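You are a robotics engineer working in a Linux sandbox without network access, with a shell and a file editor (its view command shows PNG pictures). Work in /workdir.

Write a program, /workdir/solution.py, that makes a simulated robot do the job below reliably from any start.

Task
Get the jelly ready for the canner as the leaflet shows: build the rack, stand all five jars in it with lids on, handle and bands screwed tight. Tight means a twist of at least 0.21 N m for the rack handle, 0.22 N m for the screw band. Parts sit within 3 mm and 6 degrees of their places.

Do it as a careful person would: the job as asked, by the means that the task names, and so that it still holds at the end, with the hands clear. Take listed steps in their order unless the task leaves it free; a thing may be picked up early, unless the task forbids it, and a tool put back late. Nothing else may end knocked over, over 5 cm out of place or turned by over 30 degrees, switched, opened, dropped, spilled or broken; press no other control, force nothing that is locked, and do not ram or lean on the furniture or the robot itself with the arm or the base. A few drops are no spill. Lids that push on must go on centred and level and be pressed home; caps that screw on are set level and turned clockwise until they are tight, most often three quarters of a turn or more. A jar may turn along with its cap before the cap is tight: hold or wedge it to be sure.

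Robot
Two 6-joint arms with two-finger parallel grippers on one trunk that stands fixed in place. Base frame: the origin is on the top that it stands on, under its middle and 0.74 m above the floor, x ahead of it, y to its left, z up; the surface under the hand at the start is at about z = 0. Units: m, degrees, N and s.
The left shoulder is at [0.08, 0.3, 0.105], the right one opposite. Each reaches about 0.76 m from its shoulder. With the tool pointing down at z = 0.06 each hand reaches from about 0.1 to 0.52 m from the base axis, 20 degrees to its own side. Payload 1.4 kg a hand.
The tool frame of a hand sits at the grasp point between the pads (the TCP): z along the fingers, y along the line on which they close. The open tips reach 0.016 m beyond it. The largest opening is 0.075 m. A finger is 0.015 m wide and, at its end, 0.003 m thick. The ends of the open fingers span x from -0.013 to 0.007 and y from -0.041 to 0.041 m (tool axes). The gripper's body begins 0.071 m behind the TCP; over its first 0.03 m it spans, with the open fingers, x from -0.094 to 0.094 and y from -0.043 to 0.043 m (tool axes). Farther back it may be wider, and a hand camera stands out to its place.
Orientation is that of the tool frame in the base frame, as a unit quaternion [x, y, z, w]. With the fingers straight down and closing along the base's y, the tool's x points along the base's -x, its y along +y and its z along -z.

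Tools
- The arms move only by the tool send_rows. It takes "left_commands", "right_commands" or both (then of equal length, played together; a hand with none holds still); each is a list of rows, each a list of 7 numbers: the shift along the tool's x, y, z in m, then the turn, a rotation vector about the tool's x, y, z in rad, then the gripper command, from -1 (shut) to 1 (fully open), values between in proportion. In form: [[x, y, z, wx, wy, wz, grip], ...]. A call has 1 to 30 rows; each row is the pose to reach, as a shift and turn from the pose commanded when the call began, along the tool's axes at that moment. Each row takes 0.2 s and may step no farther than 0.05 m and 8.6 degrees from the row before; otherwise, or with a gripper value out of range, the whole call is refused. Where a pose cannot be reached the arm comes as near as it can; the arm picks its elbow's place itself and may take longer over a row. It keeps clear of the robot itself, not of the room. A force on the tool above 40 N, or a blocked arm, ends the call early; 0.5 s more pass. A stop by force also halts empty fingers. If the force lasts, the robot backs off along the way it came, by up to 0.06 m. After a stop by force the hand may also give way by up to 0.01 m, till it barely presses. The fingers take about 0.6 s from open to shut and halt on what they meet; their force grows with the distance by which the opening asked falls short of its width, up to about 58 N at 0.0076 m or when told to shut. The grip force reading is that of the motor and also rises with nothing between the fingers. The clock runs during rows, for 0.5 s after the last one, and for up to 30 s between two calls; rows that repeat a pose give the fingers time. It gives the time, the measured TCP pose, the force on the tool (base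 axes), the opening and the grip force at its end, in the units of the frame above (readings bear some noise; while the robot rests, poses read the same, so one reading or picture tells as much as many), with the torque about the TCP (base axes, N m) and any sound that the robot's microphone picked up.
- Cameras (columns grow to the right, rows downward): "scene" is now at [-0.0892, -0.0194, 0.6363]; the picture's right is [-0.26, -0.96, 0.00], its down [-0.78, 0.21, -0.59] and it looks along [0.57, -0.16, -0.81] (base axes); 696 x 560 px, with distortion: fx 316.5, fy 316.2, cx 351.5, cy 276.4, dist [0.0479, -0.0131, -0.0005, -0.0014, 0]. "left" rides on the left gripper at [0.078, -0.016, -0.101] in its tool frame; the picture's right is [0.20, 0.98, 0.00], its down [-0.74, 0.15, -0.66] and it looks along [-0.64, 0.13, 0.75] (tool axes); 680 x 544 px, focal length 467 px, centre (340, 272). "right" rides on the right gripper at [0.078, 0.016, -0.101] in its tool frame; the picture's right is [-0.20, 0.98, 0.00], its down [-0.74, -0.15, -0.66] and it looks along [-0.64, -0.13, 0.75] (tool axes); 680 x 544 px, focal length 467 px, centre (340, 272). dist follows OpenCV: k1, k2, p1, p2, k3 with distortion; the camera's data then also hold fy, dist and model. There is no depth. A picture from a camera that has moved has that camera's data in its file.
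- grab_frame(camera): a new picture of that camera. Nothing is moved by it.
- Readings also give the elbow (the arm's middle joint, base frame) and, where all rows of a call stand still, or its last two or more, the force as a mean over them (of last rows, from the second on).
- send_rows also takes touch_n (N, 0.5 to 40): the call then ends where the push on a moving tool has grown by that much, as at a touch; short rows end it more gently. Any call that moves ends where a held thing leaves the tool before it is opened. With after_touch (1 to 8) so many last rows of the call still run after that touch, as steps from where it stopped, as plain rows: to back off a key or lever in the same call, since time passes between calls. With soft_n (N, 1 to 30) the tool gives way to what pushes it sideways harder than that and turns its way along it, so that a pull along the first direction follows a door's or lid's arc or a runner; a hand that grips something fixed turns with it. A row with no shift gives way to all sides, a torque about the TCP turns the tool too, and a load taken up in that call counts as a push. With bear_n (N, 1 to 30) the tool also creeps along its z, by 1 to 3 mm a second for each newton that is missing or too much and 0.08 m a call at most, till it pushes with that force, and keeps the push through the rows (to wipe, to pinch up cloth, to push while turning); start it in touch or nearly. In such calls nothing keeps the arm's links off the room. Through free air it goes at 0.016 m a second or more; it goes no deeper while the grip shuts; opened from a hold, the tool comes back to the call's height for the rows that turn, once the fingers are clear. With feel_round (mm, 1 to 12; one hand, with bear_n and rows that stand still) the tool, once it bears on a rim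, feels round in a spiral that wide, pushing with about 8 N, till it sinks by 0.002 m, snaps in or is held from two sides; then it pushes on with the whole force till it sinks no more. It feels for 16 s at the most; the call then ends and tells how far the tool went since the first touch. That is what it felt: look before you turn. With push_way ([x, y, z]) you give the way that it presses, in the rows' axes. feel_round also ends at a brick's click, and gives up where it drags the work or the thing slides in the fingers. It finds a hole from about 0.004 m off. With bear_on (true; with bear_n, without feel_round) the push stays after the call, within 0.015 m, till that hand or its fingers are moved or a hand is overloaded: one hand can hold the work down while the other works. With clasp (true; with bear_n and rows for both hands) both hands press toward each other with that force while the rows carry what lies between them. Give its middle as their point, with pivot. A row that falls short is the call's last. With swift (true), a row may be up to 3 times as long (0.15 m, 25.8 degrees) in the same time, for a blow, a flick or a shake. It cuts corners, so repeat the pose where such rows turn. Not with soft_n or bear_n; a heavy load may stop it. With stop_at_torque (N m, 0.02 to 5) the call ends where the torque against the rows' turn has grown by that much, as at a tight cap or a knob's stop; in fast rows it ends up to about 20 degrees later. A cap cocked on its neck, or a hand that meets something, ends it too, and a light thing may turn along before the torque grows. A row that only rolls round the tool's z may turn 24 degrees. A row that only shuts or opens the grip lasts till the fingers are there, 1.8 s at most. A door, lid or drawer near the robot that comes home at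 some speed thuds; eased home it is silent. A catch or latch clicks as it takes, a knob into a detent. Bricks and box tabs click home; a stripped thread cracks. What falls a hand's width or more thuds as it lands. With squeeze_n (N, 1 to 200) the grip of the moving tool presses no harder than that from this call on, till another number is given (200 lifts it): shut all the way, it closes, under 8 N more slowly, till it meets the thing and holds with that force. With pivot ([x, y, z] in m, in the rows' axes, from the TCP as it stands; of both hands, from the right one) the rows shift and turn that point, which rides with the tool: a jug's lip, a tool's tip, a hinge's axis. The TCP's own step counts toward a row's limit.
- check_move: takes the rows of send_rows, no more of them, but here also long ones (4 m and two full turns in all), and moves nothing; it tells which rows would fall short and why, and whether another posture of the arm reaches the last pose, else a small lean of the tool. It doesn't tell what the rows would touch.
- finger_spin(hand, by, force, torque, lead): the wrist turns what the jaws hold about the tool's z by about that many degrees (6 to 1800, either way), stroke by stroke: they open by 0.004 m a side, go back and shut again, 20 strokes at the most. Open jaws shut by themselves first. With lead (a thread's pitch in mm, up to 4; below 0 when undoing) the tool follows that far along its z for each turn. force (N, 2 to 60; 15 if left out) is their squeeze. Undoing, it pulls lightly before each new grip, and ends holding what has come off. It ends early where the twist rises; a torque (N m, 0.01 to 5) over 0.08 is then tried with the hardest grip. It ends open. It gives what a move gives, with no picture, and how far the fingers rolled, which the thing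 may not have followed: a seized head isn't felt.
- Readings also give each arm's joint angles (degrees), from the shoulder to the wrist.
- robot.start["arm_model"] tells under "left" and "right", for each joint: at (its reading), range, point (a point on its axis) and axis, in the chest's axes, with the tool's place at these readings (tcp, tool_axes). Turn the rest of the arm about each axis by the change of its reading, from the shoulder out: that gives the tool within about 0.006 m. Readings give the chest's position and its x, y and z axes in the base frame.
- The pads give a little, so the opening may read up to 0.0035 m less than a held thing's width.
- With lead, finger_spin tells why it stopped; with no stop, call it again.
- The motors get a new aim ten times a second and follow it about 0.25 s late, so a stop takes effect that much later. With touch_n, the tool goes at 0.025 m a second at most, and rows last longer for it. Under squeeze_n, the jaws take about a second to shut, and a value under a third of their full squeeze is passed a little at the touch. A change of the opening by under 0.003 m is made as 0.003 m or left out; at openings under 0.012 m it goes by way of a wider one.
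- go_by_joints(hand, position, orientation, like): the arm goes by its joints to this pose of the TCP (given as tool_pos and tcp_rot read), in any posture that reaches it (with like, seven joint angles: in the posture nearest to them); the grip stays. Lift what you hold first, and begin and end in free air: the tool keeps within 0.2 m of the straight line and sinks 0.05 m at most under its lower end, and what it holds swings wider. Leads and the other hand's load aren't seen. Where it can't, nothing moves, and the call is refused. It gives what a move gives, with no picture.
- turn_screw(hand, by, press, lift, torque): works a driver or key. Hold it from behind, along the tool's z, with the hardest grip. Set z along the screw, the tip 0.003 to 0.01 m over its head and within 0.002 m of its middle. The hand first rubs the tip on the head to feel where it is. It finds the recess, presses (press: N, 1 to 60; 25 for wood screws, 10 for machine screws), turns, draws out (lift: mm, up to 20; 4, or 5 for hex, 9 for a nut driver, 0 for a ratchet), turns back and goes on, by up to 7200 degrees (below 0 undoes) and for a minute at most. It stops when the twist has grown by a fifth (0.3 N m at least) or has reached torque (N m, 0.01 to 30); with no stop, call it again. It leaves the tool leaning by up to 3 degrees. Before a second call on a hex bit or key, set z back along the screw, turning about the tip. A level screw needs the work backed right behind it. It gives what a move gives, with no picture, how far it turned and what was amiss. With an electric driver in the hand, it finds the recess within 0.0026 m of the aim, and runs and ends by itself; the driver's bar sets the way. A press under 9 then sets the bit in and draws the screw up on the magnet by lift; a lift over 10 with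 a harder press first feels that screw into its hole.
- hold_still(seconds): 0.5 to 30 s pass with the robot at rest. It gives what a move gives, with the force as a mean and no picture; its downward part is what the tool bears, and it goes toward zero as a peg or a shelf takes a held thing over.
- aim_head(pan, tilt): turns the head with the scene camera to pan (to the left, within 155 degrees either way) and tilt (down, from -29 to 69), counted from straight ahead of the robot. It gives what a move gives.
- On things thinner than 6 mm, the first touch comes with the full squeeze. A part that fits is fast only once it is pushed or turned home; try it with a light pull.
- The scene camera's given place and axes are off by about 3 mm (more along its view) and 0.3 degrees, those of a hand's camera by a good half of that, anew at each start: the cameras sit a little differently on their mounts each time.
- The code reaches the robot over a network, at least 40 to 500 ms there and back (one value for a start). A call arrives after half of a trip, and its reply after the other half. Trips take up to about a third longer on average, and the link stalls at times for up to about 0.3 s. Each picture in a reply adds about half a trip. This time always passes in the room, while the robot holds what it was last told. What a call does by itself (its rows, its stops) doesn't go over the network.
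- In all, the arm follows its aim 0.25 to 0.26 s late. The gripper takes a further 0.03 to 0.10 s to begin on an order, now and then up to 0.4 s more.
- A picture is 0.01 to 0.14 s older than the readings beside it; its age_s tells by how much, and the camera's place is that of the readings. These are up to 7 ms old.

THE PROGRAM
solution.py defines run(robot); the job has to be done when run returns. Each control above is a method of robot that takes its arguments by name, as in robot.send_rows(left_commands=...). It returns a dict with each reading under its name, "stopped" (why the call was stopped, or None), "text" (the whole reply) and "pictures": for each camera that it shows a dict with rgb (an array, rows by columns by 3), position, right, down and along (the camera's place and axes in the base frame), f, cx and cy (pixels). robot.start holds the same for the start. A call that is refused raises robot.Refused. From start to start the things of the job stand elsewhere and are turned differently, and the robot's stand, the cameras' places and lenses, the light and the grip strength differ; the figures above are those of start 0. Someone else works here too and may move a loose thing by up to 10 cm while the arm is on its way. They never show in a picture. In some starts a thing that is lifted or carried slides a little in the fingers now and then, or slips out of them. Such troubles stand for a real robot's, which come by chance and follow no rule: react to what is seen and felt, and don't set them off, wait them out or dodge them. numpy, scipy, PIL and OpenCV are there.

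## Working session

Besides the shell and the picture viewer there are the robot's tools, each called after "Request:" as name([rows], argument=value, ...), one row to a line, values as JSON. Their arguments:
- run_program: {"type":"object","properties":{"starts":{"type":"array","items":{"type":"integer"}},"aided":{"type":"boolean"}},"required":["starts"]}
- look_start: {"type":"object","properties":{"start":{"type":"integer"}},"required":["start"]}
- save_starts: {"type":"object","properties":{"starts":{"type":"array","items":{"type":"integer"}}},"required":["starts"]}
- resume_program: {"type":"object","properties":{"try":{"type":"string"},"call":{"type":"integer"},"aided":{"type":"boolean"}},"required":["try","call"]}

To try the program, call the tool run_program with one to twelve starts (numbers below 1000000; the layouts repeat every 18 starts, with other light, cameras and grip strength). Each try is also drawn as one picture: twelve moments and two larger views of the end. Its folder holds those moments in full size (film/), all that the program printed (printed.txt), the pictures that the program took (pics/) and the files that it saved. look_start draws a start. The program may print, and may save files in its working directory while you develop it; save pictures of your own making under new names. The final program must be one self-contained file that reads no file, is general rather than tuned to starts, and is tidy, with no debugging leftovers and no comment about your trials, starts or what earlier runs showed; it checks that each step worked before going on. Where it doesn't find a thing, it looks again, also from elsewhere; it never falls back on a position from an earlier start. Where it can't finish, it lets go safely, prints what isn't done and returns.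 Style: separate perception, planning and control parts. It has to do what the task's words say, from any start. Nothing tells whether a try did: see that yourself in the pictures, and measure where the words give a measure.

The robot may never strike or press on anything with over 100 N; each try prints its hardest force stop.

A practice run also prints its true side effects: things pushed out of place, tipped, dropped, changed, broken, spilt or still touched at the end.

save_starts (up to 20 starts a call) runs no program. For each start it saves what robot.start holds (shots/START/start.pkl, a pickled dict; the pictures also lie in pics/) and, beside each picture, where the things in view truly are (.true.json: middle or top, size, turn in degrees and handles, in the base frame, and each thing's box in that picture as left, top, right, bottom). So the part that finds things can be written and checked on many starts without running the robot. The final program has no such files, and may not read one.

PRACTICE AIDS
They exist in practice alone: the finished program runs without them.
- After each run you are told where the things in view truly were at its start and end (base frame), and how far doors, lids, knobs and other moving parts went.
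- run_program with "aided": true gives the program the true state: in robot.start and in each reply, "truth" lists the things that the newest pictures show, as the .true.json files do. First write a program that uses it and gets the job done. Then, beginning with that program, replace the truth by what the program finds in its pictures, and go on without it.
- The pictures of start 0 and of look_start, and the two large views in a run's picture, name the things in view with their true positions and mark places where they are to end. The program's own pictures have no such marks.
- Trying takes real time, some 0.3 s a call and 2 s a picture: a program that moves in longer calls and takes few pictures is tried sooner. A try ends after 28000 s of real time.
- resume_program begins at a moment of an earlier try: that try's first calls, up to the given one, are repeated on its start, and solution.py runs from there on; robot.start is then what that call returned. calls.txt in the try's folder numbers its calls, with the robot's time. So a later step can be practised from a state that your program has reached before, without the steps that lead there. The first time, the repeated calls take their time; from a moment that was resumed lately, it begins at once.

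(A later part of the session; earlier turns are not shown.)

```bash
cd /workdir; cat dev/src/23_parts.py dev/src/25_world.py
```

```text
# ---------------------------------------------------------------------------
# The parts
# ---------------------------------------------------------------------------

LEANS = (-30, -20, -10, 0, 10, 20, 30, 40)
STEEP_LEANS = (-90, -75, -60, -52, -45, -38, 45, 52, 60, 75, 90)
CROSS_LEANS = (-120, -105, -90, -75, -60, 75, 90, 105, 120)
KNOB_LEANS = (-90, -75, -60, -10, 0, 10, 15, 20, 30, 40, 45, 52, 60, 75, 90)    # at which the knob doesn't hide the rod


@dataclass(frozen=True)
class Grip:
    """A way to hold a part between the pads."""

    height: float           # of the gripped spot over the part's foot
    width: float
    depth: float = 0.008    # how far beyond the TCP that spot lies
    squeeze: float = 25
    leans: tuple = LEANS    # angles in degrees that the hand may make with the part's axis
    play: float = 0.016     # how much wider the fingers open to pass it

    @property
    def opening(self):
        return self.width + self.play


@dataclass(eq=False)
class Kind:
    """What is known of a sort of part. Heights count from its foot."""

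    name: str
    shape: Turned
    hull: list              # cylinders (radius, from, to) that enclose it
    marks: list             # spots (colour, point, size) by which it shows from afar
    least: tuple            # how well those marks and its outline have to show
    rests: list             # poses in which it may lie on a level top
    seat: float             # height of its foot in the finished rack
    entry: float            # height of its foot where it begins to go into that seat
    grips: list             # the first is the one by which it is put there
    count: int = 1
    falls: tuple = ()       # further poses in which it may lie once it has been dropped
    slack: float = 0.0003   # how far off its seat's axis it may be as it goes in
    folds: int = 36         # turns about its z that leave it the same
    weight: float = 0.1
    tilt: float = 1.0       # how far it may be tipped on its way
    seat_leans: tuple = (-30, 40)    # how far the hand may lean, in degrees, and still see it go in
    fussy: float = 1.5      # how much a lean counts against a grasp there


def lying(middle, height, headings, slope=0.0):
    """Poses on the side, with the point `middle` of the axis over the origin at that height."""
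    return [pose(rot(UP * np.radians(angle)) @ rot((0, np.pi / 2 - slope, 0)), height * UP) @ pose(place=-middle * UP)
            for angle in headings]


RINGS = [0.0658 * heading(0.4 * np.pi * k) for k in range(5)]
STUD_TOP, PUCK_TOP, KNOB, BAND_ON_JAR = 0.053, 0.017, 0.099, 0.0513
BAND_SECTION = np.array([(22.4, 0), (24.6, 0), (24.6, 13.5), (17.1, 13.5)]) / 1000
JAR_BODY = [(0, 3.4), (23.2, 3.4), (23.2, 40.6), (17.45, 47.7)]
JAR_RIMS = [(23.2, 3.4), (23.2, 40.6), (26, 2.2)]
JAR_WALLS = [[(23.2, 3.4), (23.2, 40.6)], [(26, 1), (26, 40.6)], [(23.2, 40.6), (17.45, 47.7)]]
LIDDED_JAR = Turned(JAR_BODY + [(17.45, 62), (22, 62), (22, 63.3), (0, 63.3)],
                    JAR_RIMS + [(22, 62), (22, 63.3), (8, 63.3)], JAR_WALLS)
PLATE = Turned([(0, 0), (30, 0), (30, 6), (0, 6)], [(104, 6)])

SPACER = Kind(
    'spacer', Turned([(4.35, 0), (10, 0), (10, 26), (4.35, 26)],
                     [(9.3, 26), (5.05, 26), (10, 0.75), (5.05, 0)], [[(10, 1), (10, 25)]]),
    hull=[(0.01, 0, 0.026)], marks=[('steel', z * UP, 0.005) for z in (0.007, 0.019)], least=(0.25, 0.45),
    rests=[pose()] + lying(0.013, 0.01, range(0, 180, 20)), seat=0.006, entry=STUD_TOP,
    grips=[Grip(0.019, 0.02, squeeze=20, leans=LEANS + STEEP_LEANS)])
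DIVIDER = Kind(
    'divider', Wheel(([(4.6, 0), (13, 0), (13, 14), (4.6, 14)], [(12.3, 14), (4.6, 14)], [[(13, 3), (13, 13)]]),
                     [middle + 0.0019 * UP for middle in RINGS], 0.02945, 0.0016),
    hull=[(0.097, 0, 0.0035), (0.013, 0, 0.014)],
    marks=[('steel', middle + 0.0295 * out, 0.002) for middle in RINGS for out in ring(8)[0]], least=(0.025, 0.42),
    rests=[pose(rot(UP * np.radians(angle))) for angle in range(0, 72, 4)], seat=0.032, entry=STUD_TOP, folds=5,
    grips=[Grip(0.009, 0.025, 0.0115, 40)], weight=0.5)
HANDLE = Kind(
    'handle', Wheel(([(0, 0), (8.3, 0), (9, 0.7), (9, 11.3), (5, 15.3), (5, 86.3), (11, 86.3), (14.4, 87.7),
                      (15.8, 91.1), (15.8, 106.9), (14.4, 110.3), (11, 111.7), (0, 111.7)], [(9, 0.7), (9, 11.3)],
                     [[(9, 0.7), (9, 11.3)], [(5, 15.3), (5, 86.3)], [(15.8, 91.1), (15.8, 106.9)]]),
                    [0.0911 * UP, 0.1069 * UP], 0.011, 0.0048),
    hull=[(0.009, 0, 0.086), (0.016, 0.086, 0.112)],
    marks=[('knob', KNOB * UP, 0.008)] + [('steel', z * UP, 0.003) for z in np.arange(0.005, 0.08, 0.014)],
    least=(0.08, 0.52), rests=[pose()] + lying(KNOB, 0.0165, range(0, 360, 6), 0.078), seat=0.046, entry=STUD_TOP,
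    grips=[Grip(KNOB, 0.0316, 0.003, 40, KNOB_LEANS)]
    + [Grip(height, 0.01, 0.011, 40, CROSS_LEANS, 0.012) for height in (0.055, 0.03)],
    weight=0.5, seat_leans=(-60, 20))
JAR = Kind(
    'jar', Turned(JAR_BODY + [(17.45, 53.6), (0, 53.6)], JAR_RIMS + [(17.45, 53.6), (20.8, 61), (17.6, 61)], JAR_WALLS),
    hull=[(0.026, 0, 0.047), (0.022, 0.047, 0.062)],
    marks=[('jelly', 0.012 * UP, 0.012)] + [('red', z * UP, 0.012) for z in (0.005, 0.025, 0.05)], least=(0.25, 0.25),
    rests=[pose()], falls=lying(0.031, 0.026, range(0, 360, 20)), seat=0.006, entry=0.036, count=5, slack=0.0007,
    grips=[Grip(0.055, 0.042, leans=LEANS + STEEP_LEANS)], weight=1.3, tilt=0.2)
LID = Kind(
    'lid', Turned([(0, 0), (22, 0), (22, 1.3), (0, 1.3)], [(22, 1.3), (22, 0), (8, 1.3)]),
    hull=[(0.022, 0, 0.002)], marks=[('steel', 0.014 * out, 0.009) for out in ring(8)[0]], least=(0.1, 0.6),
    rests=[pose(place=0.011 * UP)], falls=[pose(place=0.002 * UP)], seat=0.068, entry=0.07, count=5, slack=0.0004,
    grips=[Grip(0.0005, 0.044, 0.0122, 8)], seat_leans=(-20, 40), fussy=3)
BAND = Kind(
    'band', Turned([(22.4, 0), (24.6, 0), (24.5, 12.8), (23.85, 13.5), (17.1, 13.5), (17.1, 12.5), (22.4, 12.5)],
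                   [(23.85, 13.5), (17.1, 13.5), (24.6, 0.1), (24.25, 2.35), (22.4, 0)], [[(24.55, 3), (24.55, 12)]]),
    hull=[(0.0246, 0, 0.0135)], marks=[('gold', 0.021 * out + 0.012 * UP, 0.004) for out in ring(10)[0]],
    least=(0.08, 0.45), rests=[pose()], seat=0.062, entry=0.0693, count=5, seat_leans=(-20, 40), fussy=6,
    falls=[pose(rot((0, np.pi, 0)), 0.0135 * UP)] + lying(0.00675, 0.0246, range(0, 360, 20)),
    grips=[Grip(0.008, 0.0495, 0.009, leans=LEANS + (-135, -120, -90, -60, -45, 45, 60, 90, 120, 135))])
SEALED_JAR = replace(
    JAR, name='sealed jar',
    shape=Turned(JAR_BODY + [(17.45, 51.3), (24.6, 51.3), (24.5, 64.1), (23.85, 64.8), (0, 64.8)],
                 JAR_RIMS + [(23.85, 64.8), (17.1, 64.8), (24.6, 51.4), (24.25, 53.65)],
                 JAR_WALLS + [[(24.55, 54.3), (24.55, 63.3)]]),
    hull=[(0.026, 0, 0.065)], marks=[('red', z * UP, 0.012) for z in (0.008, 0.03)] + [('gold', 0.058 * UP, 0.012)],
    least=(0.1, 0.25), grips=[Grip(BAND_ON_JAR + 0.008, 0.0495, 0.009, 60, LEANS + STEEP_LEANS)], weight=1.4, tilt=0.3)
GLASS_GRIP = Grip(0.016, 0.052, 0.004, 60, play=0.023)
KINDS = (SPACER, DIVIDER, HANDLE, JAR, LID, BAND)    # in the leaflet's order


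def hull_points(kind, frame):
    return apply(frame, np.vstack([ring(int(8 + 500 * radius))[0] * radius + z * UP for radius, low, high in kind.hull
                                   for z in np.linspace(low, high, int((high - low) / 0.012) + 2)]))


@dataclass(eq=False)
class Part:
    kind: Kind
    frame: np.ndarray
    sure: bool = False    # seen from close by, or set down by a hand
    misses: int = 0       # how often the fingers have failed to grip it

    @property
    def middle(self):
        return apply(self.frame, self.kind.hull[-1][2] / 2 * UP)

    @property
    def upright(self):
        return abs(self.frame[2, 2]) > 0.7

    def near(self, others, reach):
        return any(distance(self.middle, other.middle) < reach for other in others)

    def columns(self):
        """The room that it takes, as columns for a map of heights."""
        slope = np.hypot(*self.frame[:2, 2])
        ends = [(apply(self.frame, [low * UP, high * UP]), radius) for radius, low, high in self.kind.hull]
        return [(axis, radius, axis[:, 2].max() + radius * slope) for axis, radius in ends]


# ---------------------------------------------------------------------------
# Perception: what is known of the table
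# ---------------------------------------------------------------------------

class World:
    """The furniture, the rack with what has been put into it, and the loose parts."""

    def __init__(self):
        self.mats, self.leaflet, self.rack = [], None, None
        self.cloth, self.pucks, self.loose = [], [], []
        self.ghosts, self.pardoned = [], []    # parts that were not where they seemed to be; those given a second chance
        self.placed = {}    # the poses, in the rack's frame, of parts by their kind and place
        self.sealed, self.tight, self.handle_turn = set(), set(), 0.0
        self.upset, self.unsought = set(), set()    # the kinds of which one may have fallen; those not looked for since

    def seat(self, kind, place):
        """Where a part belongs, in the rack's frame. Lids and bands belong on their jar, wherever that stands."""
        if kind in (LID, BAND):
            spot = self.placed[JAR, place][:3, 3]
        else:
            spot = apply(self.placed[DIVIDER, 0], RINGS[place]) if kind.count > 1 else np.zeros(3)
        return pose(place=spot * (1, 1, 0) + kind.seat * UP)

    def open_places(self, kind):
        """The places that lack a part of this kind and are ready for it."""
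        if kind is SEALED_JAR:
            ready = self.sealed
        elif kind is JAR:
            ready = set(range(5)) - self.sealed if (HANDLE, 0) in self.tight else ()
        else:
            ready = [0] if kind is SPACER else self.places(KINDS[KINDS.index(kind) - 1])
        return [place for place in ready if (kind, place) not in self.placed]

    def places(self, kind):
        return [place for placed, place in self.placed if placed is kind]

    def not_tight(self, kind):
        screwed = self.places(kind) if kind in (HANDLE, BAND, SEALED_JAR) else ()
        return [place for place in screwed if (kind, place) not in self.tight]

    def wanted(self, kind):
        """How many parts of a kind have yet to go into the rack."""
        total = len(self.sealed) if kind is SEALED_JAR else kind.count - len(self.sealed) * (kind.count > 1)
        return total - len(self.places(kind))

    def lying_about(self, kind):
        return [part for part in self.loose if part.kind is kind]

    def missing(self, kind):
        return self.wanted(kind) > len(self.lying_about(kind))

    def undone(self):
        kinds = (*KINDS, SEALED_JAR)
        return ([f'{self.wanted(kind)} {kind.name}(s) not in the rack' for kind in kinds if self.wanted(kind)]
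                + [f'a {kind.name} not screwed tight' for kind in kinds for _ in self.not_tight(kind)])

    def in_rack(self, point):
        return distance(point, self.rack[:3, 3]) < PLATE_RADIUS

    def rests(self, kind):
        return [*kind.rests, *kind.falls] if kind in self.upset else kind.rests

    def take(self, part):
        if part in self.loose:
            self.loose.remove(part)
            on_puck = part.kind is LID and abs(part.frame[2, 3] - PUCK_TOP - 0.002) < 0.004
            if on_puck and all(distance(part.middle, puck) > 0.03 for puck in self.pucks):
                self.pucks.append(part.frame[:3, 3])

    def put(self, kind, place):
        self.placed[kind, place] = self.seat(kind, place)
        if kind is HANDLE:
            self.handle_turn = 0.0

    def unseat(self, kind, place):
        """Counts a part in the rack as a loose one again."""
        self.loose.append(Part(kind, self.rack @ self.placed.pop((kind, place)), sure=True))
        self.upset.add(kind)

    def seal(self, place, band):
        """Counts a jar, its lid and its band, which has this pose, as one thing from now on."""
        for kind in (JAR, LID, BAND):
            self.placed.pop((kind, place), None)
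        self.sealed.add(place)
        self.placed[SEALED_JAR, place] = levelled(inverse(self.rack) @ band, JAR.seat)

    def lose(self, part):
        """Notes that a part is not where it seemed to be."""
        if part in self.loose:
            self.loose.remove(part)
            self.ghosts.append(part)
            self.upset.add(part.kind)
            self.unsought.add(part.kind)

    def pardon(self, kind):
        """Gives the ghosts of a kind a second chance. Those in the rack don't show from afar, so they count at once."""
        before = [part for part in self.pardoned if part.kind is kind]
        for ghost in [ghost for ghost in self.ghosts if ghost.kind is kind and not ghost.near(before, 0.015)]:
            self.ghosts.remove(ghost)
            self.pardoned.append(ghost)
            if self.in_rack(ghost.middle):
                self.loose.append(ghost)

    def drop(self, part):
        """Notes that a part has left the fingers. Over an open place of the rack it has most likely fallen into that."""
        self.upset.add(part.kind)
        self.unsought.add(part.kind)
        seats = [Part(part.kind, self.rack @ self.seat(part.kind, place), True) for place in self.open_places(part.kind)]
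        self.loose += [seat for seat in seats if seat.near([part], 0.03)]

    def doubt(self, kind):
        """Gives up the loose parts of a kind, so that others are looked for."""
        for part in self.lying_about(kind):
            self.lose(part)

    def racked(self, skip=None):
        """The parts in the rack, but for those in the place to be skipped."""
        return [Part(kind, self.rack @ frame) for (kind, place), frame in self.placed.items()
                if kind.count == 1 or place != skip]

    def inside_mat(self, point):
        """How far a point lies inside the edge of a mat; below 0 outside them."""
        return max(np.min(MAT_CORNERS[2, :2] - np.abs(apply(inverse(mat), point)[:2])) for mat in self.mats)

    def ground(self, point, radius=0.0):
        """The height of what a thing of this radius stands on."""
        return MAT_TOP * (self.inside_mat(point) > -radius)

    def grounds(self, point):
        """The heights that the ground may have at a point that is only roughly known, the likelier first."""
        return list(dict.fromkeys(self.ground(point, radius) for radius in (0, 0.012, -0.012)))

    def beside_mats(self):
        """The strips outside the mats, as columns. They hold a basket with a cloth in it, or a low tray."""
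        strips = []
        for mat, sign in zip(sorted(self.mats, key=lambda mat: mat[1, 3]), (-1, 1)):
            corners = mat[:3, 3] * (1, 1, 0) + STRIP_CORNERS * (1, sign, 0)
            basket = any(abs(outline[:, 1].mean() - corners[:, 1].mean()) < 0.15 for outline in self.cloth)
            strips.append((corners, 0.023, 0.085) if basket else (corners, 0, 0.043))
        return strips

    def columns(self, without=None, skip=None):
        """All that an arm has to keep clear of, each as a ground outline, a radius round it and a height."""
        columns = [(np.zeros(3), 0.06, 0.05), (np.zeros(3), 0.035, 0.7), (self.rack[:3, 3], PLATE_RADIUS, PLATE_TOP),
                   (self.rack[:3, 3], 0.004, STUD_TOP), *self.beside_mats()]
        for base in BASES.values():
            columns += [(base, 0.052, 0.14), (base + MAT_CORNERS * (0.25, 0.75, 0), 0, 0.008)]
        for part in np.linspace(0, 1, 24):
            edge = apply(self.leaflet, LEAFLET_CORNERS[1:3] + 1.5 * part * (LEAFLET_CORNERS[0] - LEAFLET_CORNERS[1]))
            columns.append((edge, 0.005, edge[0, 2] + 0.01))
        columns += [(apply(mat, MAT_CORNERS), 0, MAT_TOP) for mat in self.mats]
        columns += [(outline, 0, 0.105) for outline in self.cloth] + [(puck, 0.012, PUCK_TOP) for puck in self.pucks]
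        parts = [part for part in self.loose + self.racked(skip) if without not in (part, part.kind)]
        return columns + [column for part in parts for column in part.columns()]

    def find_furniture(self, view):
        """Finds the mats, the leaflet and the rack plate. Returns whether all are known."""
        overview = Overview(view)
        if len(mats := overview.find_mats()) == 2:
            self.mats = mats
            cloth = cv2.morphologyEx((overview.plan('cloth', 0.08) > 0.7).view(np.uint8), cv2.MORPH_OPEN, np.ones((7, 7)))
            outlines = cv2.findContours(cloth * self.zone(0.34), cv2.RETR_EXTERNAL, cv2.CHAIN_APPROX_SIMPLE)[0]
            self.cloth = [Overview.GRID[tuple(cv2.convexHull(outline)[:, 0].T[::-1])] for outline in outlines]
        self.leaflet = next(iter(overview.find_leaflet()), self.leaflet)
        self.rack = next(iter(overview.find_plate()), self.rack)
        return len(self.mats) == 2 and self.leaflet is not None and self.rack is not None

    def follow_plate(self, view):
        """Notes the rack's new place if a picture shows that it has been shifted."""
        for plate in Overview(view).find_plate():
            if 0.015 < distance(plate[:3, 3], self.rack[:3, 3]) < 0.13:
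                self.rack = pose(self.rack[:3, :3], plate[:3, 3] * (1, 1, 0))

    def zone(self, beyond):
        """The cells of an overview that lie at most so far to the side of the mats' middles."""
        sides = [mat[1, 3] for mat in self.mats]
        x, y = Overview.GRID[..., 0], Overview.GRID[..., 1]
        return (y > min(sides) - beyond) & (y < max(sides) + beyond) & (x < self.mats[0][0, 3] + 0.33)

    def open_zone(self):
        """The cells of an overview where a loose part may lie."""
        zone = self.zone(0.24).view(np.uint8)
        behind_leaflet = apply(self.leaflet, np.vstack([LEAFLET_CORNERS[1:3], LEAFLET_CORNERS[[3, 0]] * (2, 1.3, 0)]))
        strips = [corners + MAT_CORNERS * (0.2, 0, 0) + (0.03, 0, 0) for corners, _, _ in self.beside_mats()]
        for corners in [behind_leaflet] + strips:
            cells = (corners - Overview.GRID[0, 0])[:, 1::-1] / Overview.CELL
            cv2.fillConvexPoly(zone, cells.round().astype(np.int32), 0)
        return zone

    def update(self, view):
        """Checks the loose parts against a picture and adds missing ones."""
        overview, zone = Overview(view), self.open_zone()
        for part in self.racked():
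            view.hide(hull_points(part.kind, part.frame), 2)
        for kind in (SEALED_JAR, JAR, BAND, HANDLE, DIVIDER, LID, SPACER):
            if kind is DIVIDER:
                view.hide(apply(self.rack, ring(20)[0] * PLATE_RADIUS + PLATE_TOP * UP), 1)
                view.hide(apply(self.leaflet, LEAFLET_CORNERS + np.outer((0.04, 0.008, -0.008, -0.04), (0, 1, 0))), 1)
            if self.wanted(kind):
                self.update_kind(overview, zone, kind, self.wanted(kind))
            for part in self.lying_about(kind):
                view.hide(hull_points(kind, part.frame), 2)

    def update_kind(self, overview, zone, kind, wanted):
        view = overview.view
        spots = [(Part(kind, shifted(frame, self.ground(frame[:3, 3]) * UP)), colour)
                 for frame, colour in overview.candidates(kind, self.rests(kind), zone, wanted + 4)
                 if colour > kind.least[0]]
        known = self.lying_about(kind)
        kept = [part for part in known if part.sure or part.near([spot for spot, _ in spots], 0.02)
                or view.shows(view.project(hull_points(kind, part.frame))).mean() < 0.8]
        ghosts = [ghost for ghost in self.ghosts if ghost.kind is kind]
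        found = [(self.refine(view, spot) * colour, spot) for spot, colour in spots
                 if len(kept) < wanted and not spot.near(ghosts, 0.015)]
        for merit, spot in sorted(found, key=first, reverse=True):
            if merit and len(kept) < wanted and not spot.near(kept, 0.03):
                kept.append(spot)
        unseen = [part for part in known if part not in kept][:wanted - len(kept)]
        self.loose = [part for part in self.loose if part.kind is not kind] + kept + unseen

    def refine(self, view, part):
        """Fits a part that shows by its colours to the picture's edges. Returns how well it fits, or 0."""
        kind, spread = part.kind, (0.008, 0.008, 0.003, 0.06, 0.06, 0.1)
        guesses = attitudes(view, self, part) if kind is SPACER or kind in self.upset else [part.frame]
        if kind is HANDLE and not part.upright:
            guesses = list(handle_poses(view, self, part))
        fits = [fit_outline(view, kind.shape, [guess], spread, 0.012) for guess in guesses]
        part.frame, fit = max([(fits[0][0], fits[0][1] + 0.11)] + fits, key=second)
        if part.upright and kind is not HANDLE:
            height = kind.rests[0][2, 3] + self.ground(part.middle, 0.8 * min(kind.hull[0][0], 0.03))
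            foot = view.on_level(view.project(part.frame[:3, 3]), height)
            part.frame = pose(rot(UP * bearing(part.frame[:3, 0])), foot)
        fit = min(fit, max(map(second, fits)))
        return fit * (fit > kind.least[1]) * (1 + 0.15 * part.upright)
```

```bash
cd /workdir; cat dev/src/26_close.py dev/src/31_plan.py
```

```text
# ---------------------------------------------------------------------------
# Perception: close looks with a hand's camera
# ---------------------------------------------------------------------------

GOOD_FIT = 0.42
RACK_ON_PLATE = pose(rot(UP * 0.1 * np.pi), -PLATE_TOP * UP)    # the leaflet has a ring between two spokes of holes
STANDING = np.array([0.003, 0.003, 0.002, 0.012, 0.012, 0.02])
LID_SPREAD = np.array([0.002, 0.002, 0.001, 0.03, 0.03, 0.001])


def levelled(frame, height=None):
    """The frame stood upright, at its own height or the one given."""
    up = frame[:3, 2] * np.sign(frame[2, 2])
    place = frame[:3, 3] if height is None else frame[:3, 3] * (1, 1, 0) + height * UP
    return pose(rot(np.cross(up, UP)) @ frame[:3, :3], place)


def swung(frame):
    """The frame, and the same turned by up to a tenth of a turn either way."""
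    return [frame @ pose(rot(UP * angle)) for angle in sorted(np.linspace(-0.6, 0.6, 13), key=abs)]


def hide_part(view, part, spare=0.0):
    """Masks a part, but for the openings in it."""
    out = ring(20)[0]
    if part.kind is BAND and not spare:
        for ways in zip(out, np.roll(out, 1, 0)):
            view.hide(apply(part.frame, [way * radius + z * UP for way in ways for radius, z in BAND_SECTION]), 2)
        return
    for radius, low, high in part.kind.hull if part.kind is not DIVIDER else part.kind.hull[1:]:
        view.hide(apply(part.frame, np.vstack([out * (radius + spare) + z * UP for z in (low, high + spare)])))


def hide_nearer(view, parts, point):
    for part in parts:
        if distance(part.middle, view.eye) < distance(point, view.eye) - 0.02:
            hide_part(view, part, 0.001)


def attitudes(view, world, part):
    """A part in every way that it may stand or lie, on the same line of sight. From afar these look alike."""
    kind, axis = part.kind, part.frame[:3, 2]
    if kind in (DIVIDER, HANDLE):
        return [part.frame]
    poses = []
    for rest in world.rests(kind):
        way = rest[:3, 2] * (-1 if kind is SPACER and rest[:3, 2] @ axis < 0 else 1)
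        turn = Rotation.align_vectors([way], [axis])[0].as_matrix() @ part.frame[:3, :3]
        middle = view.on_level(view.project(part.middle), Part(kind, rest).middle[2] + world.ground(part.middle))
        poses.append(pose(turn, middle - kind.hull[-1][2] / 2 * way))
    return poses


def handle_poses(view, world, handle):
    """A lying handle swung a little about its knob, with either end on whatever may be under it."""
    seen, axis = apply(handle.frame, KNOB * UP), handle.frame[:3, 2]
    for swing, below_knob in itertools.product((0, -0.1, 0.1, -0.22, 0.22), world.grounds(seen)):
        knob = view.on_level(view.project(seen), below_knob + 0.0165)
        foot = knob * (1, 1, 0) - KNOB * heading(bearing(axis) + swing)
        for below_foot in world.grounds(foot):
            way = unit(knob - foot - (below_foot + 0.009) * UP)
            yield pose(rot(np.cross(axis, way)) @ handle.frame[:3, :3], knob - KNOB * way)


def resting_poses(view, world, part):
    """How a part that is about there may rest. A jar or a band may stand aslant over a mat's edge."""
    radius, point = part.kind.hull[0][0], part.frame[:3, 3]
    if part.kind is HANDLE and not part.upright:
        return [part.frame, *handle_poses(view, world, part)]
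    if part.kind is DIVIDER:
        return swung(part.frame)
    if part.frame[2, 2] < 0.7 or part.kind not in (JAR, BAND) or abs(world.inside_mat(point)) > radius + 0.012:
        return [part.frame]
    inward = unit([world.inside_mat(point + 0.001 * axis) - world.inside_mat(point) for axis in np.eye(3)])
    turn = levelled(part.frame)[:3, :3]
    return [part.frame] + [pose(rot(slope * np.cross(inward, UP)) @ turn, point * (1, 1, 0) + height * UP)
                           for slope, height in ((0, 0), (0, MAT_TOP), (0.17, 0.004), (0.28, 0.0065))]


def leaning(part):
    """A part tipped a little in every direction, as when it has come to rest on something."""
    return [pose(rot(0.22 * way), part.middle + 0.003 * UP) @ shifted(part.frame, -part.middle) for way in ring(6)[0]]


def locate(view, world, part, search):
    """The pose of a part that lies within `search` of where it is thought to, or None."""
    hide_nearer(view, [other for other in world.loose + world.racked() if other is not part], part.middle)
    shape, spread = part.kind.shape, (search / 2, search / 2, 0.003, 0.04, 0.04, 0.15)
    frame, fit = fit_outline(view, shape, resting_poses(view, world, part), spread, search)
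    if part.kind is HANDLE:
        again = fit_outline(view, shape, resting_poses(view, world, Part(HANDLE, frame)), spread, search / 2)
        frame, fit = max((frame, fit), again, key=second)
    elif part.kind is SPACER or part.kind in world.upset:
        other, other_fit = fit_outline(view, shape, attitudes(view, world, part), spread, search)
        frame, fit = (other, other_fit) if other_fit > fit + 0.03 else (frame, fit)
    least = GOOD_FIT * (0.8 if part.kind in (JAR, SEALED_JAR) and not part.upright else 1)
    if fit < least + 0.1:
        other, other_fit = fit_outline(view, shape, leaning(part), (0.01, 0.01, 0.006, 0.1, 0.1, 0.15), search)
        frame, fit = (other, other_fit) if other_fit > least + 0.1 else (frame, fit)
    note('locate', part.kind.name, fit=fit, at=frame, moved=gap(part.frame, frame), truth=(part.kind, frame))  #dev
    if fit < least or part.kind is LID and shows_jelly(view, frame[:3, 3]):
        return None
    return levelled(frame) if abs(frame[2, 2]) > 0.998 else frame


def locate_in_hand(view, tool, cargo, grip):
    """The cargo's pose in tool axes, or None. Between flat pads it can slide and swivel."""
    pads = apply(cargo.frame, grip.height * UP)
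    for angles, search, enough in (((0, -0.08, 0.08), 0.005, 0.6), ((-0.18, 0.18, -0.3, 0.3, 0), 0.012, GOOD_FIT)):
        guesses = [tool @ pose(rot((0, angle, 0)), pads) @ shifted(cargo.frame, -pads) for angle in angles]
        if cargo.kind is DIVIDER:
            guesses += swung(tool @ cargo.frame)
        frame, fit = fit_outline(view, cargo.kind.shape, guesses, (0.6 * search, 0.001, 0.6 * search, 0.03, 0.08, 0.03),
                                 search, tool[:3, :3])
        note('in hand', cargo.kind.name, fit=fit, moved=gap(cargo.frame, inverse(tool) @ frame))  #dev
        if fit > enough * (0.75 if cargo.kind is DIVIDER else 1):
            return inverse(tool) @ frame
    return None


def locate_rack(view, world, wide=False):
    """The rack's pose by the holes in its plate, else by the outlines of its parts, or None."""
    if sighting := sight_plate(view, world.rack[:3, 3]):
        rack = view.frame @ sighting[0] @ RACK_ON_PLATE
        rack = rack @ fifths(rack, world.rack)
        note('plate', n=sighting[1], moved=gap(world.rack, rack))  #dev
    else:
        parts = [(part.kind.shape, inverse(world.rack) @ part.frame) for part in world.racked()]
        guesses = swung(world.rack) if wide else [world.rack]
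        rack, fit = fit_outline(view, Group([(PLATE, pose())] + parts), guesses, STANDING, 0.015 if wide else 0.008)
        note('rack', fit=fit, moved=gap(world.rack, rack))  #dev
        if fit < (1 if wide else 0.7) * GOOD_FIT:
            return None
    world.rack = levelled(rack, 0)
    return rack


def locate_racked(view, world, shape, frame, place):
    """The pose of something that stands about there in a place of the rack, or None."""
    hide_nearer(view, world.racked(place), frame[:3, 3])
    found, fit = fit_outline(view, shape, swung(frame) if shape is DIVIDER.shape else [frame], STANDING, 0.007)
    if shape is LID.shape:
        found, fit = fit_outline(view, shape, [found, frame], (0.004, 0.004, 0.002, 0.08, 0.08, 0.001), 0.015)
    note('racked', fit=fit, moved=gap(frame, found))  #dev
    return found if fit > GOOD_FIT else None


def locate_seat(view, world, kind, place):
    """The pose that a part is to take in the rack, as this picture shows it, or None."""
    if kind not in (LID, BAND):
        rack = locate_rack(view, world)
        return None if rack is None else rack @ world.seat(kind, place)
    shape = JAR.shape if kind is LID else LIDDED_JAR
    if (jar := locate_racked(view, world, shape, world.rack @ world.placed[JAR, place], place)) is None:
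        return None
    world.placed[JAR, place] = levelled(inverse(world.rack) @ jar, JAR.seat)
    seat = jar @ pose(place=(LID.seat - JAR.seat) * UP)
    if kind is BAND:
        lid, fit = fit_outline(view, LID.shape, [seat], LID_SPREAD, 0.007)
        note('lid', fit=fit, moved=gap(seat, lid), truth=(LID, lid), truth2=(JAR, jar))  #dev
        seat = shifted(lid if fit > GOOD_FIT else seat, (BAND.seat - LID.seat) * UP)
    return seat


def measure_seated(view, world, kind, place):
    """How far a part in the rack is off its place, as a shift and a turn, or None. Notes how it stands."""
    if kind not in (LID, BAND):
        locate_rack(view, world)
    if (found := locate_racked(view, world, kind.shape, world.rack @ world.placed[kind, place], place)) is None:
        return None
    found = inverse(world.rack) @ found
    if kind is DIVIDER:
        found = found @ fifths(found, np.eye(4))
    world.placed[kind, place] = found if kind is LID else levelled(found, kind.seat)
    return gap(world.seat(kind, place), found)


def sits_well(kind, off):
    """Judges what `measure_seated` gives. What was felt to slide home sits well even if it doesn't show."""
    if off is None:
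        return kind not in (HANDLE, LID, BAND)
    askew = np.hypot(off[3], off[4]) > 0.05 or kind is DIVIDER and abs(off[5]) > 0.06
    return np.hypot(off[0], off[1]) < 0.006 and off[2] < (0.0065 if kind in (HANDLE, BAND) else 0.005) and not askew


def shows_jelly(view, middle):
    """Whether a jar's mouth is open, by the colour round its middle."""
    red, green, _ = np.median(sample(view.rgb.astype(np.float32), view.project(middle + 0.008 * ring(12)[0])), 0)
    return red > 1.8 * green


def shows_amiss(view, world, kind, place):
    """Whether this picture shows that a part in the rack doesn't sit well."""
    if (off := measure_seated(view, world, kind, place)) is None:
        return kind is LID
    note('beneath', off=off)  #dev
    return not sits_well(kind, off)


def hangs_on(view, world, band, place):
    """Whether the jar of a place has come along with its band, which has been raised to this pose."""
    standing = world.rack @ world.placed[JAR, place]
    hanging = pose(standing[:3, :3], band[:3, 3] - (BAND_ON_JAR + 0.002) * UP)
    hide_nearer(view, world.racked(place), standing[:3, 3])
    fits = [fit_outline(view, LIDDED_JAR, [frame], (0.0015, 0.0015, 0.001, 0.012, 0.012, 0.02), 0.004)[1]
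            for frame in (standing, hanging)]
    lid_left = fit_outline(view, LID.shape, [levelled(world.rack @ world.placed[LID, place])], LID_SPREAD, 0.005)[1]
    note('hangs', fits=np.array(fits), lid=lid_left, truth=(JAR, standing))  #dev
    return lid_left < 0.35 and fits[1] > fits[0] - 0.08


def locate_carried(view, carrier, frame):
    """The pose of the sealed jar that another hand holds about there, or None."""
    for finger in finger_slices(carrier.width):
        view.hide(apply(carrier.tool, finger[:3].reshape(-1, 3)), 6)
    found, fit = fit_outline(view, SEALED_JAR.shape, [frame], (0.004, 0.004, 0.004, 0.02, 0.02, 0.02), 0.012)
    note('carried', fit=fit, moved=gap(frame, found))  #dev
    return found if fit > GOOD_FIT else None


# ---------------------------------------------------------------------------
# Planning: grasps, and the hops by which a part gets to its place
# ---------------------------------------------------------------------------

CROWDING_COSTS = (0, 0.7, 2.5, 7)
HOP_COST = 3.0
APPROACH, HOVER, TURNING_PLAY = 0.06, 0.016, 0.01
BAND_TILT, TWIST, FIRST_TURN = np.radians([10, 33, 70])
END_FOR_END = pose(rot((0, np.pi, 0)), 0.026 * UP)    # the spacer is the same either way up


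@dataclass
class Spot:
    """A pose for a part: its place in the rack if that has a number, else somewhere outside it."""

    frame: np.ndarray
    place: int = None
    cost: float = 0.0
    empty: bool = True    # the part is yet to be lowered onto it
    above: float = 0.0    # how far that pose lies over the one in which the part comes to rest


@dataclass
class Hop:
    """One arm takes a part, which lies at `frame`, and brings it to a spot."""

    part: Part
    frame: np.ndarray
    side: str
    grip: Grip
    lean: float
    tool: np.ndarray
    spot: Spot
    cost: float


def grasp(grip, lean, phase=0):
    """The tool's pose in the frame of a part that it holds."""
    return backed(tool_pose(grip.height * UP, np.radians(phase), np.radians(lean)), grip.depth)


def turned(tool, frame, angle):
    """The tool's pose after the part at `frame` has been turned about its axis."""
    return frame @ pose(rot(UP * angle)) @ inverse(frame) @ tool


def tipped(tool, centre, angle):
    """The tool's pose when it leans farther by turning about a point."""
    return pose(rot(-angle * tool[:3, 1]), centre) @ shifted(tool, -centre)


def lifted(frame, tool):
    """The tool's pose after it has lifted a part from where it stood or lay."""
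    return backed(tool, 0, 0.025) if abs(frame[2, 2]) > 0.7 else backed(tool, 0.02, 0.012)


def picking_poses(frame, tool):
    return [backed(tool, 0, 0.004), backed(tool, APPROACH), backed(tool, APPROACH / 2), lifted(frame, tool)]


def seating_poses(kind, frame, tool):
    poses = [backed(tool, 0, 0.002), backed(tool, 0, kind.entry - kind.seat + HOVER), backed(tool, 0.035)]
    if kind is HANDLE:
        poses += [backed(turned(tool, frame, -FIRST_TURN * part), 0, 0.005) for part in (0.35, 0.7, 1.05)]
    if kind is BAND:
        poses.append(backed(tipped(tool, frame[:3, 3], BAND_TILT), 0, 0.01))
    return poses


def strain(q, tool):
    """How awkward a posture is."""
    spare = np.minimum(q - JOINT_LOW, JOINT_HIGH - q)
    return 0.25 * q[5] ** 2 + 0.6 * q[4] ** 2 + 3 * tool[2, 1] ** 2 + 5 * np.sum(np.maximum(0.25 - spare, 0))


def stance(model, kind, grip, spot, hold, room):
    """The cost and the tool pose of the best way round to hold a part so at a spot."""
    mover, options, best = Mover(model, grip.opening, looking=True), [], (np.inf, None)
    for k in range(kind.folds):
        tool = spot.frame @ pose(rot(UP * 2 * np.pi * k / kind.folds)) @ hold
        if abs(tool[2, 1]) < 0.52 and (q := model.joints(tool, 0.07)) is not None:
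            if not spot.empty or shoulder_lever(model.side, q, spot.frame[:3, 3]) > 0.12:
                options.append((strain(q, tool), k, tool))
    for cost, _, tool in sorted(options):
        worst = 0
        for passed in picking_poses(spot.frame, tool) if spot.place is None else seating_poses(kind, spot.frame, tool):
            if worst >= len(CROWDING_COSTS) or cost + CROWDING_COSTS[worst] >= best[0]:
                break
            worst = max(worst, mover.crowding(passed, room, 0.04)[0])
        if worst < len(CROWDING_COSTS) and cost + CROWDING_COSTS[worst] < best[0]:
            best = cost + CROWDING_COSTS[worst], tool
    return best


def parked(side):
    """A pose in which an arm hides nothing of the work from the head."""
    return forward(side, np.radians([112 * np.sign(BASES[side][1]), 10, -15, -15, 0, 0]))


def first_reached(model, tools):
    """Yields the first of these poses that the arm can take with ease, if there is one."""
    for tool in tools:
        if (q := model.joints(tool, 0.05)) is not None and leeway(model.side, q - model.offset) > LEEWAYS[1]:
            yield tool
            return


def lookouts(model):
    """Poses from which a hand's camera sees the table, first of all what the arm's base hides from the head."""
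    base = BASES[model.side]
    for radius, height, lean in ((0.15, 0.15, -0.12), (0.34, 0.2, 0.35)):
        for swing in np.radians([60, 5, -50]) * np.sign(base[1]):
            tools = (tool_pose(base + (radius + more) * heading(swing) + height * UP, swing, lean + more)
                     for more in np.arange(0, 0.1, 0.01))
            yield from first_reached(model, tools)


def plate_lookouts(model, middle):
    """Unlike postures in which a hand's camera sees the plate."""
    toward, far = bearing(middle - BASES[model.side]), distance(middle, BASES[model.side])
    for turn, back, height, lean in ((0, 0.14, 0.17, 10), (-55, 0.08, 0.16, 12), (-30, 0.04, 0.15, 25), (0, 0.18, 0.21, 25),
                                     (30, 0.04, 0.15, 25), (55, 0.08, 0.16, 12), (0, 0.08, 0.14, 5)):
        yaw = toward + np.radians(turn) * min(1, 0.3 / far) ** 1.5
        tools = (pose(rot(np.radians(lean + 40 * more) * heading(toward - np.pi / 2)) @ tool_pose(0, yaw)[:3, :3],
                      middle - (back + more) * heading(yaw) + height * UP) for more in np.arange(0, 0.3, 0.01))
        yield from first_reached(model, tools)


class Planner:
    def __init__(self, world, models, shunned):
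        self.world, self.models, self.shunned = world, models, shunned

    def seat_room(self, kind, place):
        """The room without what belongs in this place."""
        return Room(self.world.columns(skip=place) if kind.count > 1 else self.world.columns(without=kind))

    def free_points(self, room, radius, count):
        """Level spots near the rack that have free space of this radius and more round them."""
        world, sides = self.world, [mat[1, 3] for mat in self.world.mats]
        free = cv2.distanceTransform((room.tops[-1] < MAT_TOP + 1e-3).view(np.uint8), cv2.DIST_L2, 5) * Room.CELL
        points = np.array([(x, y, 0) for x in np.arange(0.13, world.leaflet[0, 3] - 0.05, 0.015)
                           for y in np.arange(min(sides) - 0.1, max(sides) + 0.1, 0.015)])
        from_rack = np.hypot(*(points - world.rack[:3, 3])[:, :2].T)
        spare = np.minimum(free[room.cells(points)], from_rack - PLATE_RADIUS) - radius
        chosen = []
        for k in np.argsort(from_rack - 2 * np.minimum(spare, 0.05)):
            if (len(chosen) < count and spare[k] > 0.02 and abs(world.inside_mat(points[k])) > min(radius, 0.045) + 0.012
                    and all(distance(points[k], other) > 0.065 for other in chosen)):
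                chosen.append(points[k] + world.ground(points[k]) * UP)
        return chosen

    def rests(self, part, room):
        """Spots where a part may be set down on its way. A lid is best taken up again from a puck."""
        kind = part.kind
        if kind is LID:
            spots = [Spot(pose(place=puck * (1, 1, 0) + (PUCK_TOP + 0.002) * UP)) for puck in self.world.pucks
                     if all(distance(puck, other.middle) > 0.045 for other in self.world.loose if other is not part)]
            return spots + [Spot(shifted(LID.falls[0], point), cost=6) for point in self.free_points(room, 0.022, 4)]
        spots = [Spot(pose(place=point), cost=2 * (kind is HANDLE))
                 for point in self.free_points(room, kind.hull[0][0], 14)]
        if kind in (SPACER, HANDLE) or kind is BAND and BAND in self.world.upset:
            half = kind.hull[-1][2] / 2
            spots += [Spot(shifted(rest, point), cost=1 + 4 * (kind is BAND))
                      for point in self.free_points(room, max(half, kind.hull[0][0]) + 0.01, 5)
                      for rest in lying(half, kind.hull[-1][0], range(0, 360, 45))]
        return spots

    def nearest_rest(self, side, cargo, grip):
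        """The best spot for setting down what a hand holds, from a little height if the hand is in the way, or None."""
        room, hold = Room(self.world.columns()), inverse(cargo.frame)
        for above in (0, 0.008, 0.02):
            spots = [replace(spot, frame=shifted(spot.frame, above * UP), above=above) for spot in self.rests(cargo, room)]
            costs = [stance(self.models[side], cargo.kind, grip, spot, hold, room)[0] + spot.cost for spot in spots]
            if min(costs, default=np.inf) < np.inf:
                return spots[np.argmin(costs)]
        return None

    def holds(self, kind, spot, room):
        """For each arm and grasp, the cost and the tool pose of holding a part at this spot."""
        found = {}
        for side, grip in itertools.product(SIDES, kind.grips if spot.place is None else kind.grips[:1]):
            if distance(spot.frame[:3, 3], BASES[side]) > 0.72:
                continue
            for lean, phase in itertools.product(grip.leans, range(0, 360 // kind.folds, 12)):
                hold = grasp(grip, lean, phase)
                if (kind.shape.contains(apply(hold, hand_points(side, grip.width + 0.003))).any()
                        or spot.place is not None and not kind.seat_leans[0] <= lean <= kind.seat_leans[1]):
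                    continue
                cost, tool = stance(self.models[side], kind, grip, spot, hold, room)
                if tool is not None:
                    slant = np.arccos(min(-tool[2, 2], 1)) if spot.place is None else kind.fussy * np.radians(lean)
                    found[side, grip, lean, phase] = cost + spot.cost + slant ** 2 + self.shunned[kind, side, lean], tool
        return found

    def next_hop(self, kind, places):
        """The first hop of the cheapest way to get one of the loose parts of a kind into one of these places."""
        parts = self.world.lying_about(kind)
        parts = [part for part in parts if self.world.in_rack(part.middle)] or parts
        rooms = {part: Room(self.world.columns(part)) for part in parts}
        picks = [(part, frame, self.holds(kind, Spot(frame, empty=False), rooms[part])) for part in parts
                 for frame in [part.frame] + [part.frame @ END_FOR_END] * (kind is SPACER)]
        picks, onward = [pick for pick in picks if pick[2]], {}
        for place in places:
            spot = Spot(self.world.rack @ self.world.seat(kind, place), place)
            self.merge(onward, spot, self.holds(kind, spot, self.seat_room(kind, place)), 0)
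        best = self.cheapest(picks, onward)
        if not picks or best and best.cost < 2 * HOP_COST:
            return best
        part = min(picks, key=lambda pick: min(map(first, pick[2].values())))[0]
        rests = [(spot, self.holds(kind, spot, rooms[part])) for spot in self.rests(part, rooms[part])]
        for _ in range(3):
            before = dict(onward)
            for spot, holds in rests:
                rest = min((cost + before[key][0] for key, (cost, _) in holds.items() if key in before), default=np.inf)
                self.merge(onward, spot, holds, rest + HOP_COST)
        by_rests = self.cheapest([pick for pick in picks if pick[0] is part], onward)
        return min(filter(None, (best, by_rests)), key=lambda hop: hop.cost, default=None)

    @staticmethod
    def merge(onward, spot, holds, rest):
        """Notes this spot as the one to go to with each grasp for which it is the cheapest so far."""
        for key, (cost, _) in holds.items():
            if cost + rest < onward.get(key, (np.inf,))[0]:
                onward[key] = cost + rest, spot

    @staticmethod
    def cheapest(picks, onward):
        hops = [Hop(part, frame, *key[:3], tool, onward[key][1], cost + onward[key][0])
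                for part, frame, holds in picks for key, (cost, tool) in holds.items() if key in onward]
        return min(hops, key=lambda hop: hop.cost, default=None)

    def turning(self, kind, place, frame):
        """The arm, tool pose and angle for the longest clockwise strokes on a part in the rack, or None."""
        room, grip, options, step = self.seat_room(kind, place), kind.grips[0], [], np.pi / 18
        for side, lean in itertools.product(SIDES, LEANS):
            mover, looker = (Mover(self.models[side], grip.width + TURNING_PLAY, None, looking) for looking in (0, 1))
            tools = [turned(frame @ grasp(grip, lean), frame, -k * step) for k in range(36)]
            crowding = np.array([mover.crowding(tool, room, 0.07)[0] for tool in tools])
            for start, tool in enumerate(tools):
                at_start = max(looker.crowding(backed(tool, back), room, 0.07)[0] for back in (0.01, 0.025))
                for count in range(3, 19 if kind is HANDLE else 10):
                    if (worst := max(at_start, np.roll(crowding, -start)[:count + 1].max())) >= len(CROWDING_COSTS):
                        break
                    middle = tools[(start + count // 2) % 36]
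                    cost = (25 / count + CROWDING_COSTS[int(worst)] + 2 * np.radians(lean) ** 2
                            + strain(mover.model.joints(middle), middle))
                    options.append((cost, side, tool, count * step))
        return min(options, key=first)[1:] if options else None

    def lifts(self, place):
        """The arms, leans and tool poses that can take a sealed jar out of its ring, the best first."""
        spot = Spot(self.world.rack @ self.world.placed[SEALED_JAR, place], place)
        holds = self.holds(SEALED_JAR, spot, self.seat_room(SEALED_JAR, place))
        return [(side, lean, tool) for (side, _, lean, _), (_, tool) in sorted(holds.items(), key=lambda h: h[1][0])]

    def meeting(self, side, held, room):
        """Where one hand can twist a jar's band while the other holds its glass.

        Returns the first one's pose and the other's in the jar's frame, or None."""
        other, width = opposite(side), SEALED_JAR.grips[0].width + TURNING_PLAY
        twister, bare = Mover(self.models[side], width, Part(SEALED_JAR, held)), Mover(self.models[side], width)
        holder, best = Mover(self.models[other], FULL_OPENING), (0.012, None)
        for z, tilt, x, y in itertools.product((0.08, 0.11, 0.14), (35, 50), (0.2, 0.16, 0.24, 0.28),
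                                               (0.06, 0.12, 0, -0.06)):
            foot = np.array([x, np.sign(BASES[side][1]) * y, z])
            toward = bearing(foot - BASES[other])
            jar = pose(rot(np.radians(tilt) * heading(toward + np.pi / 2)), foot)
            for lean in (85, 70):
                hold = jar @ grasp(GLASS_GRIP, lean + tilt, np.degrees(toward))
                crowding, q = holder.crowding(hold, room, 0.15)
                if crowding or holder.crowding(backed(hold, APPROACH), room, 0.1)[0]:
                    continue
                body = cKDTree(holder.body(hold, q))
                for spin in np.radians(range(0, 360, 20)):
                    tools = [turned(jar @ inverse(held), jar, spin - angle) for angle in (0, TWIST / 2, TWIST)]
                    states = [twister.crowding(tool, room, 0.1) for tool in tools]
                    if not any(crowding for crowding, _ in states):
                        arms = np.vstack([bare.body(tool, q) for tool, (_, q) in zip(tools, states)])
                        between = min(body.query(arms, distance_upper_bound=0.04)[0].min(), 0.04)
                        best = max(best, (between, (tools[0], inverse(tools[0] @ held) @ hold)), key=first)
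            if best[0] > 0.026:
                break
        return best[1]
```

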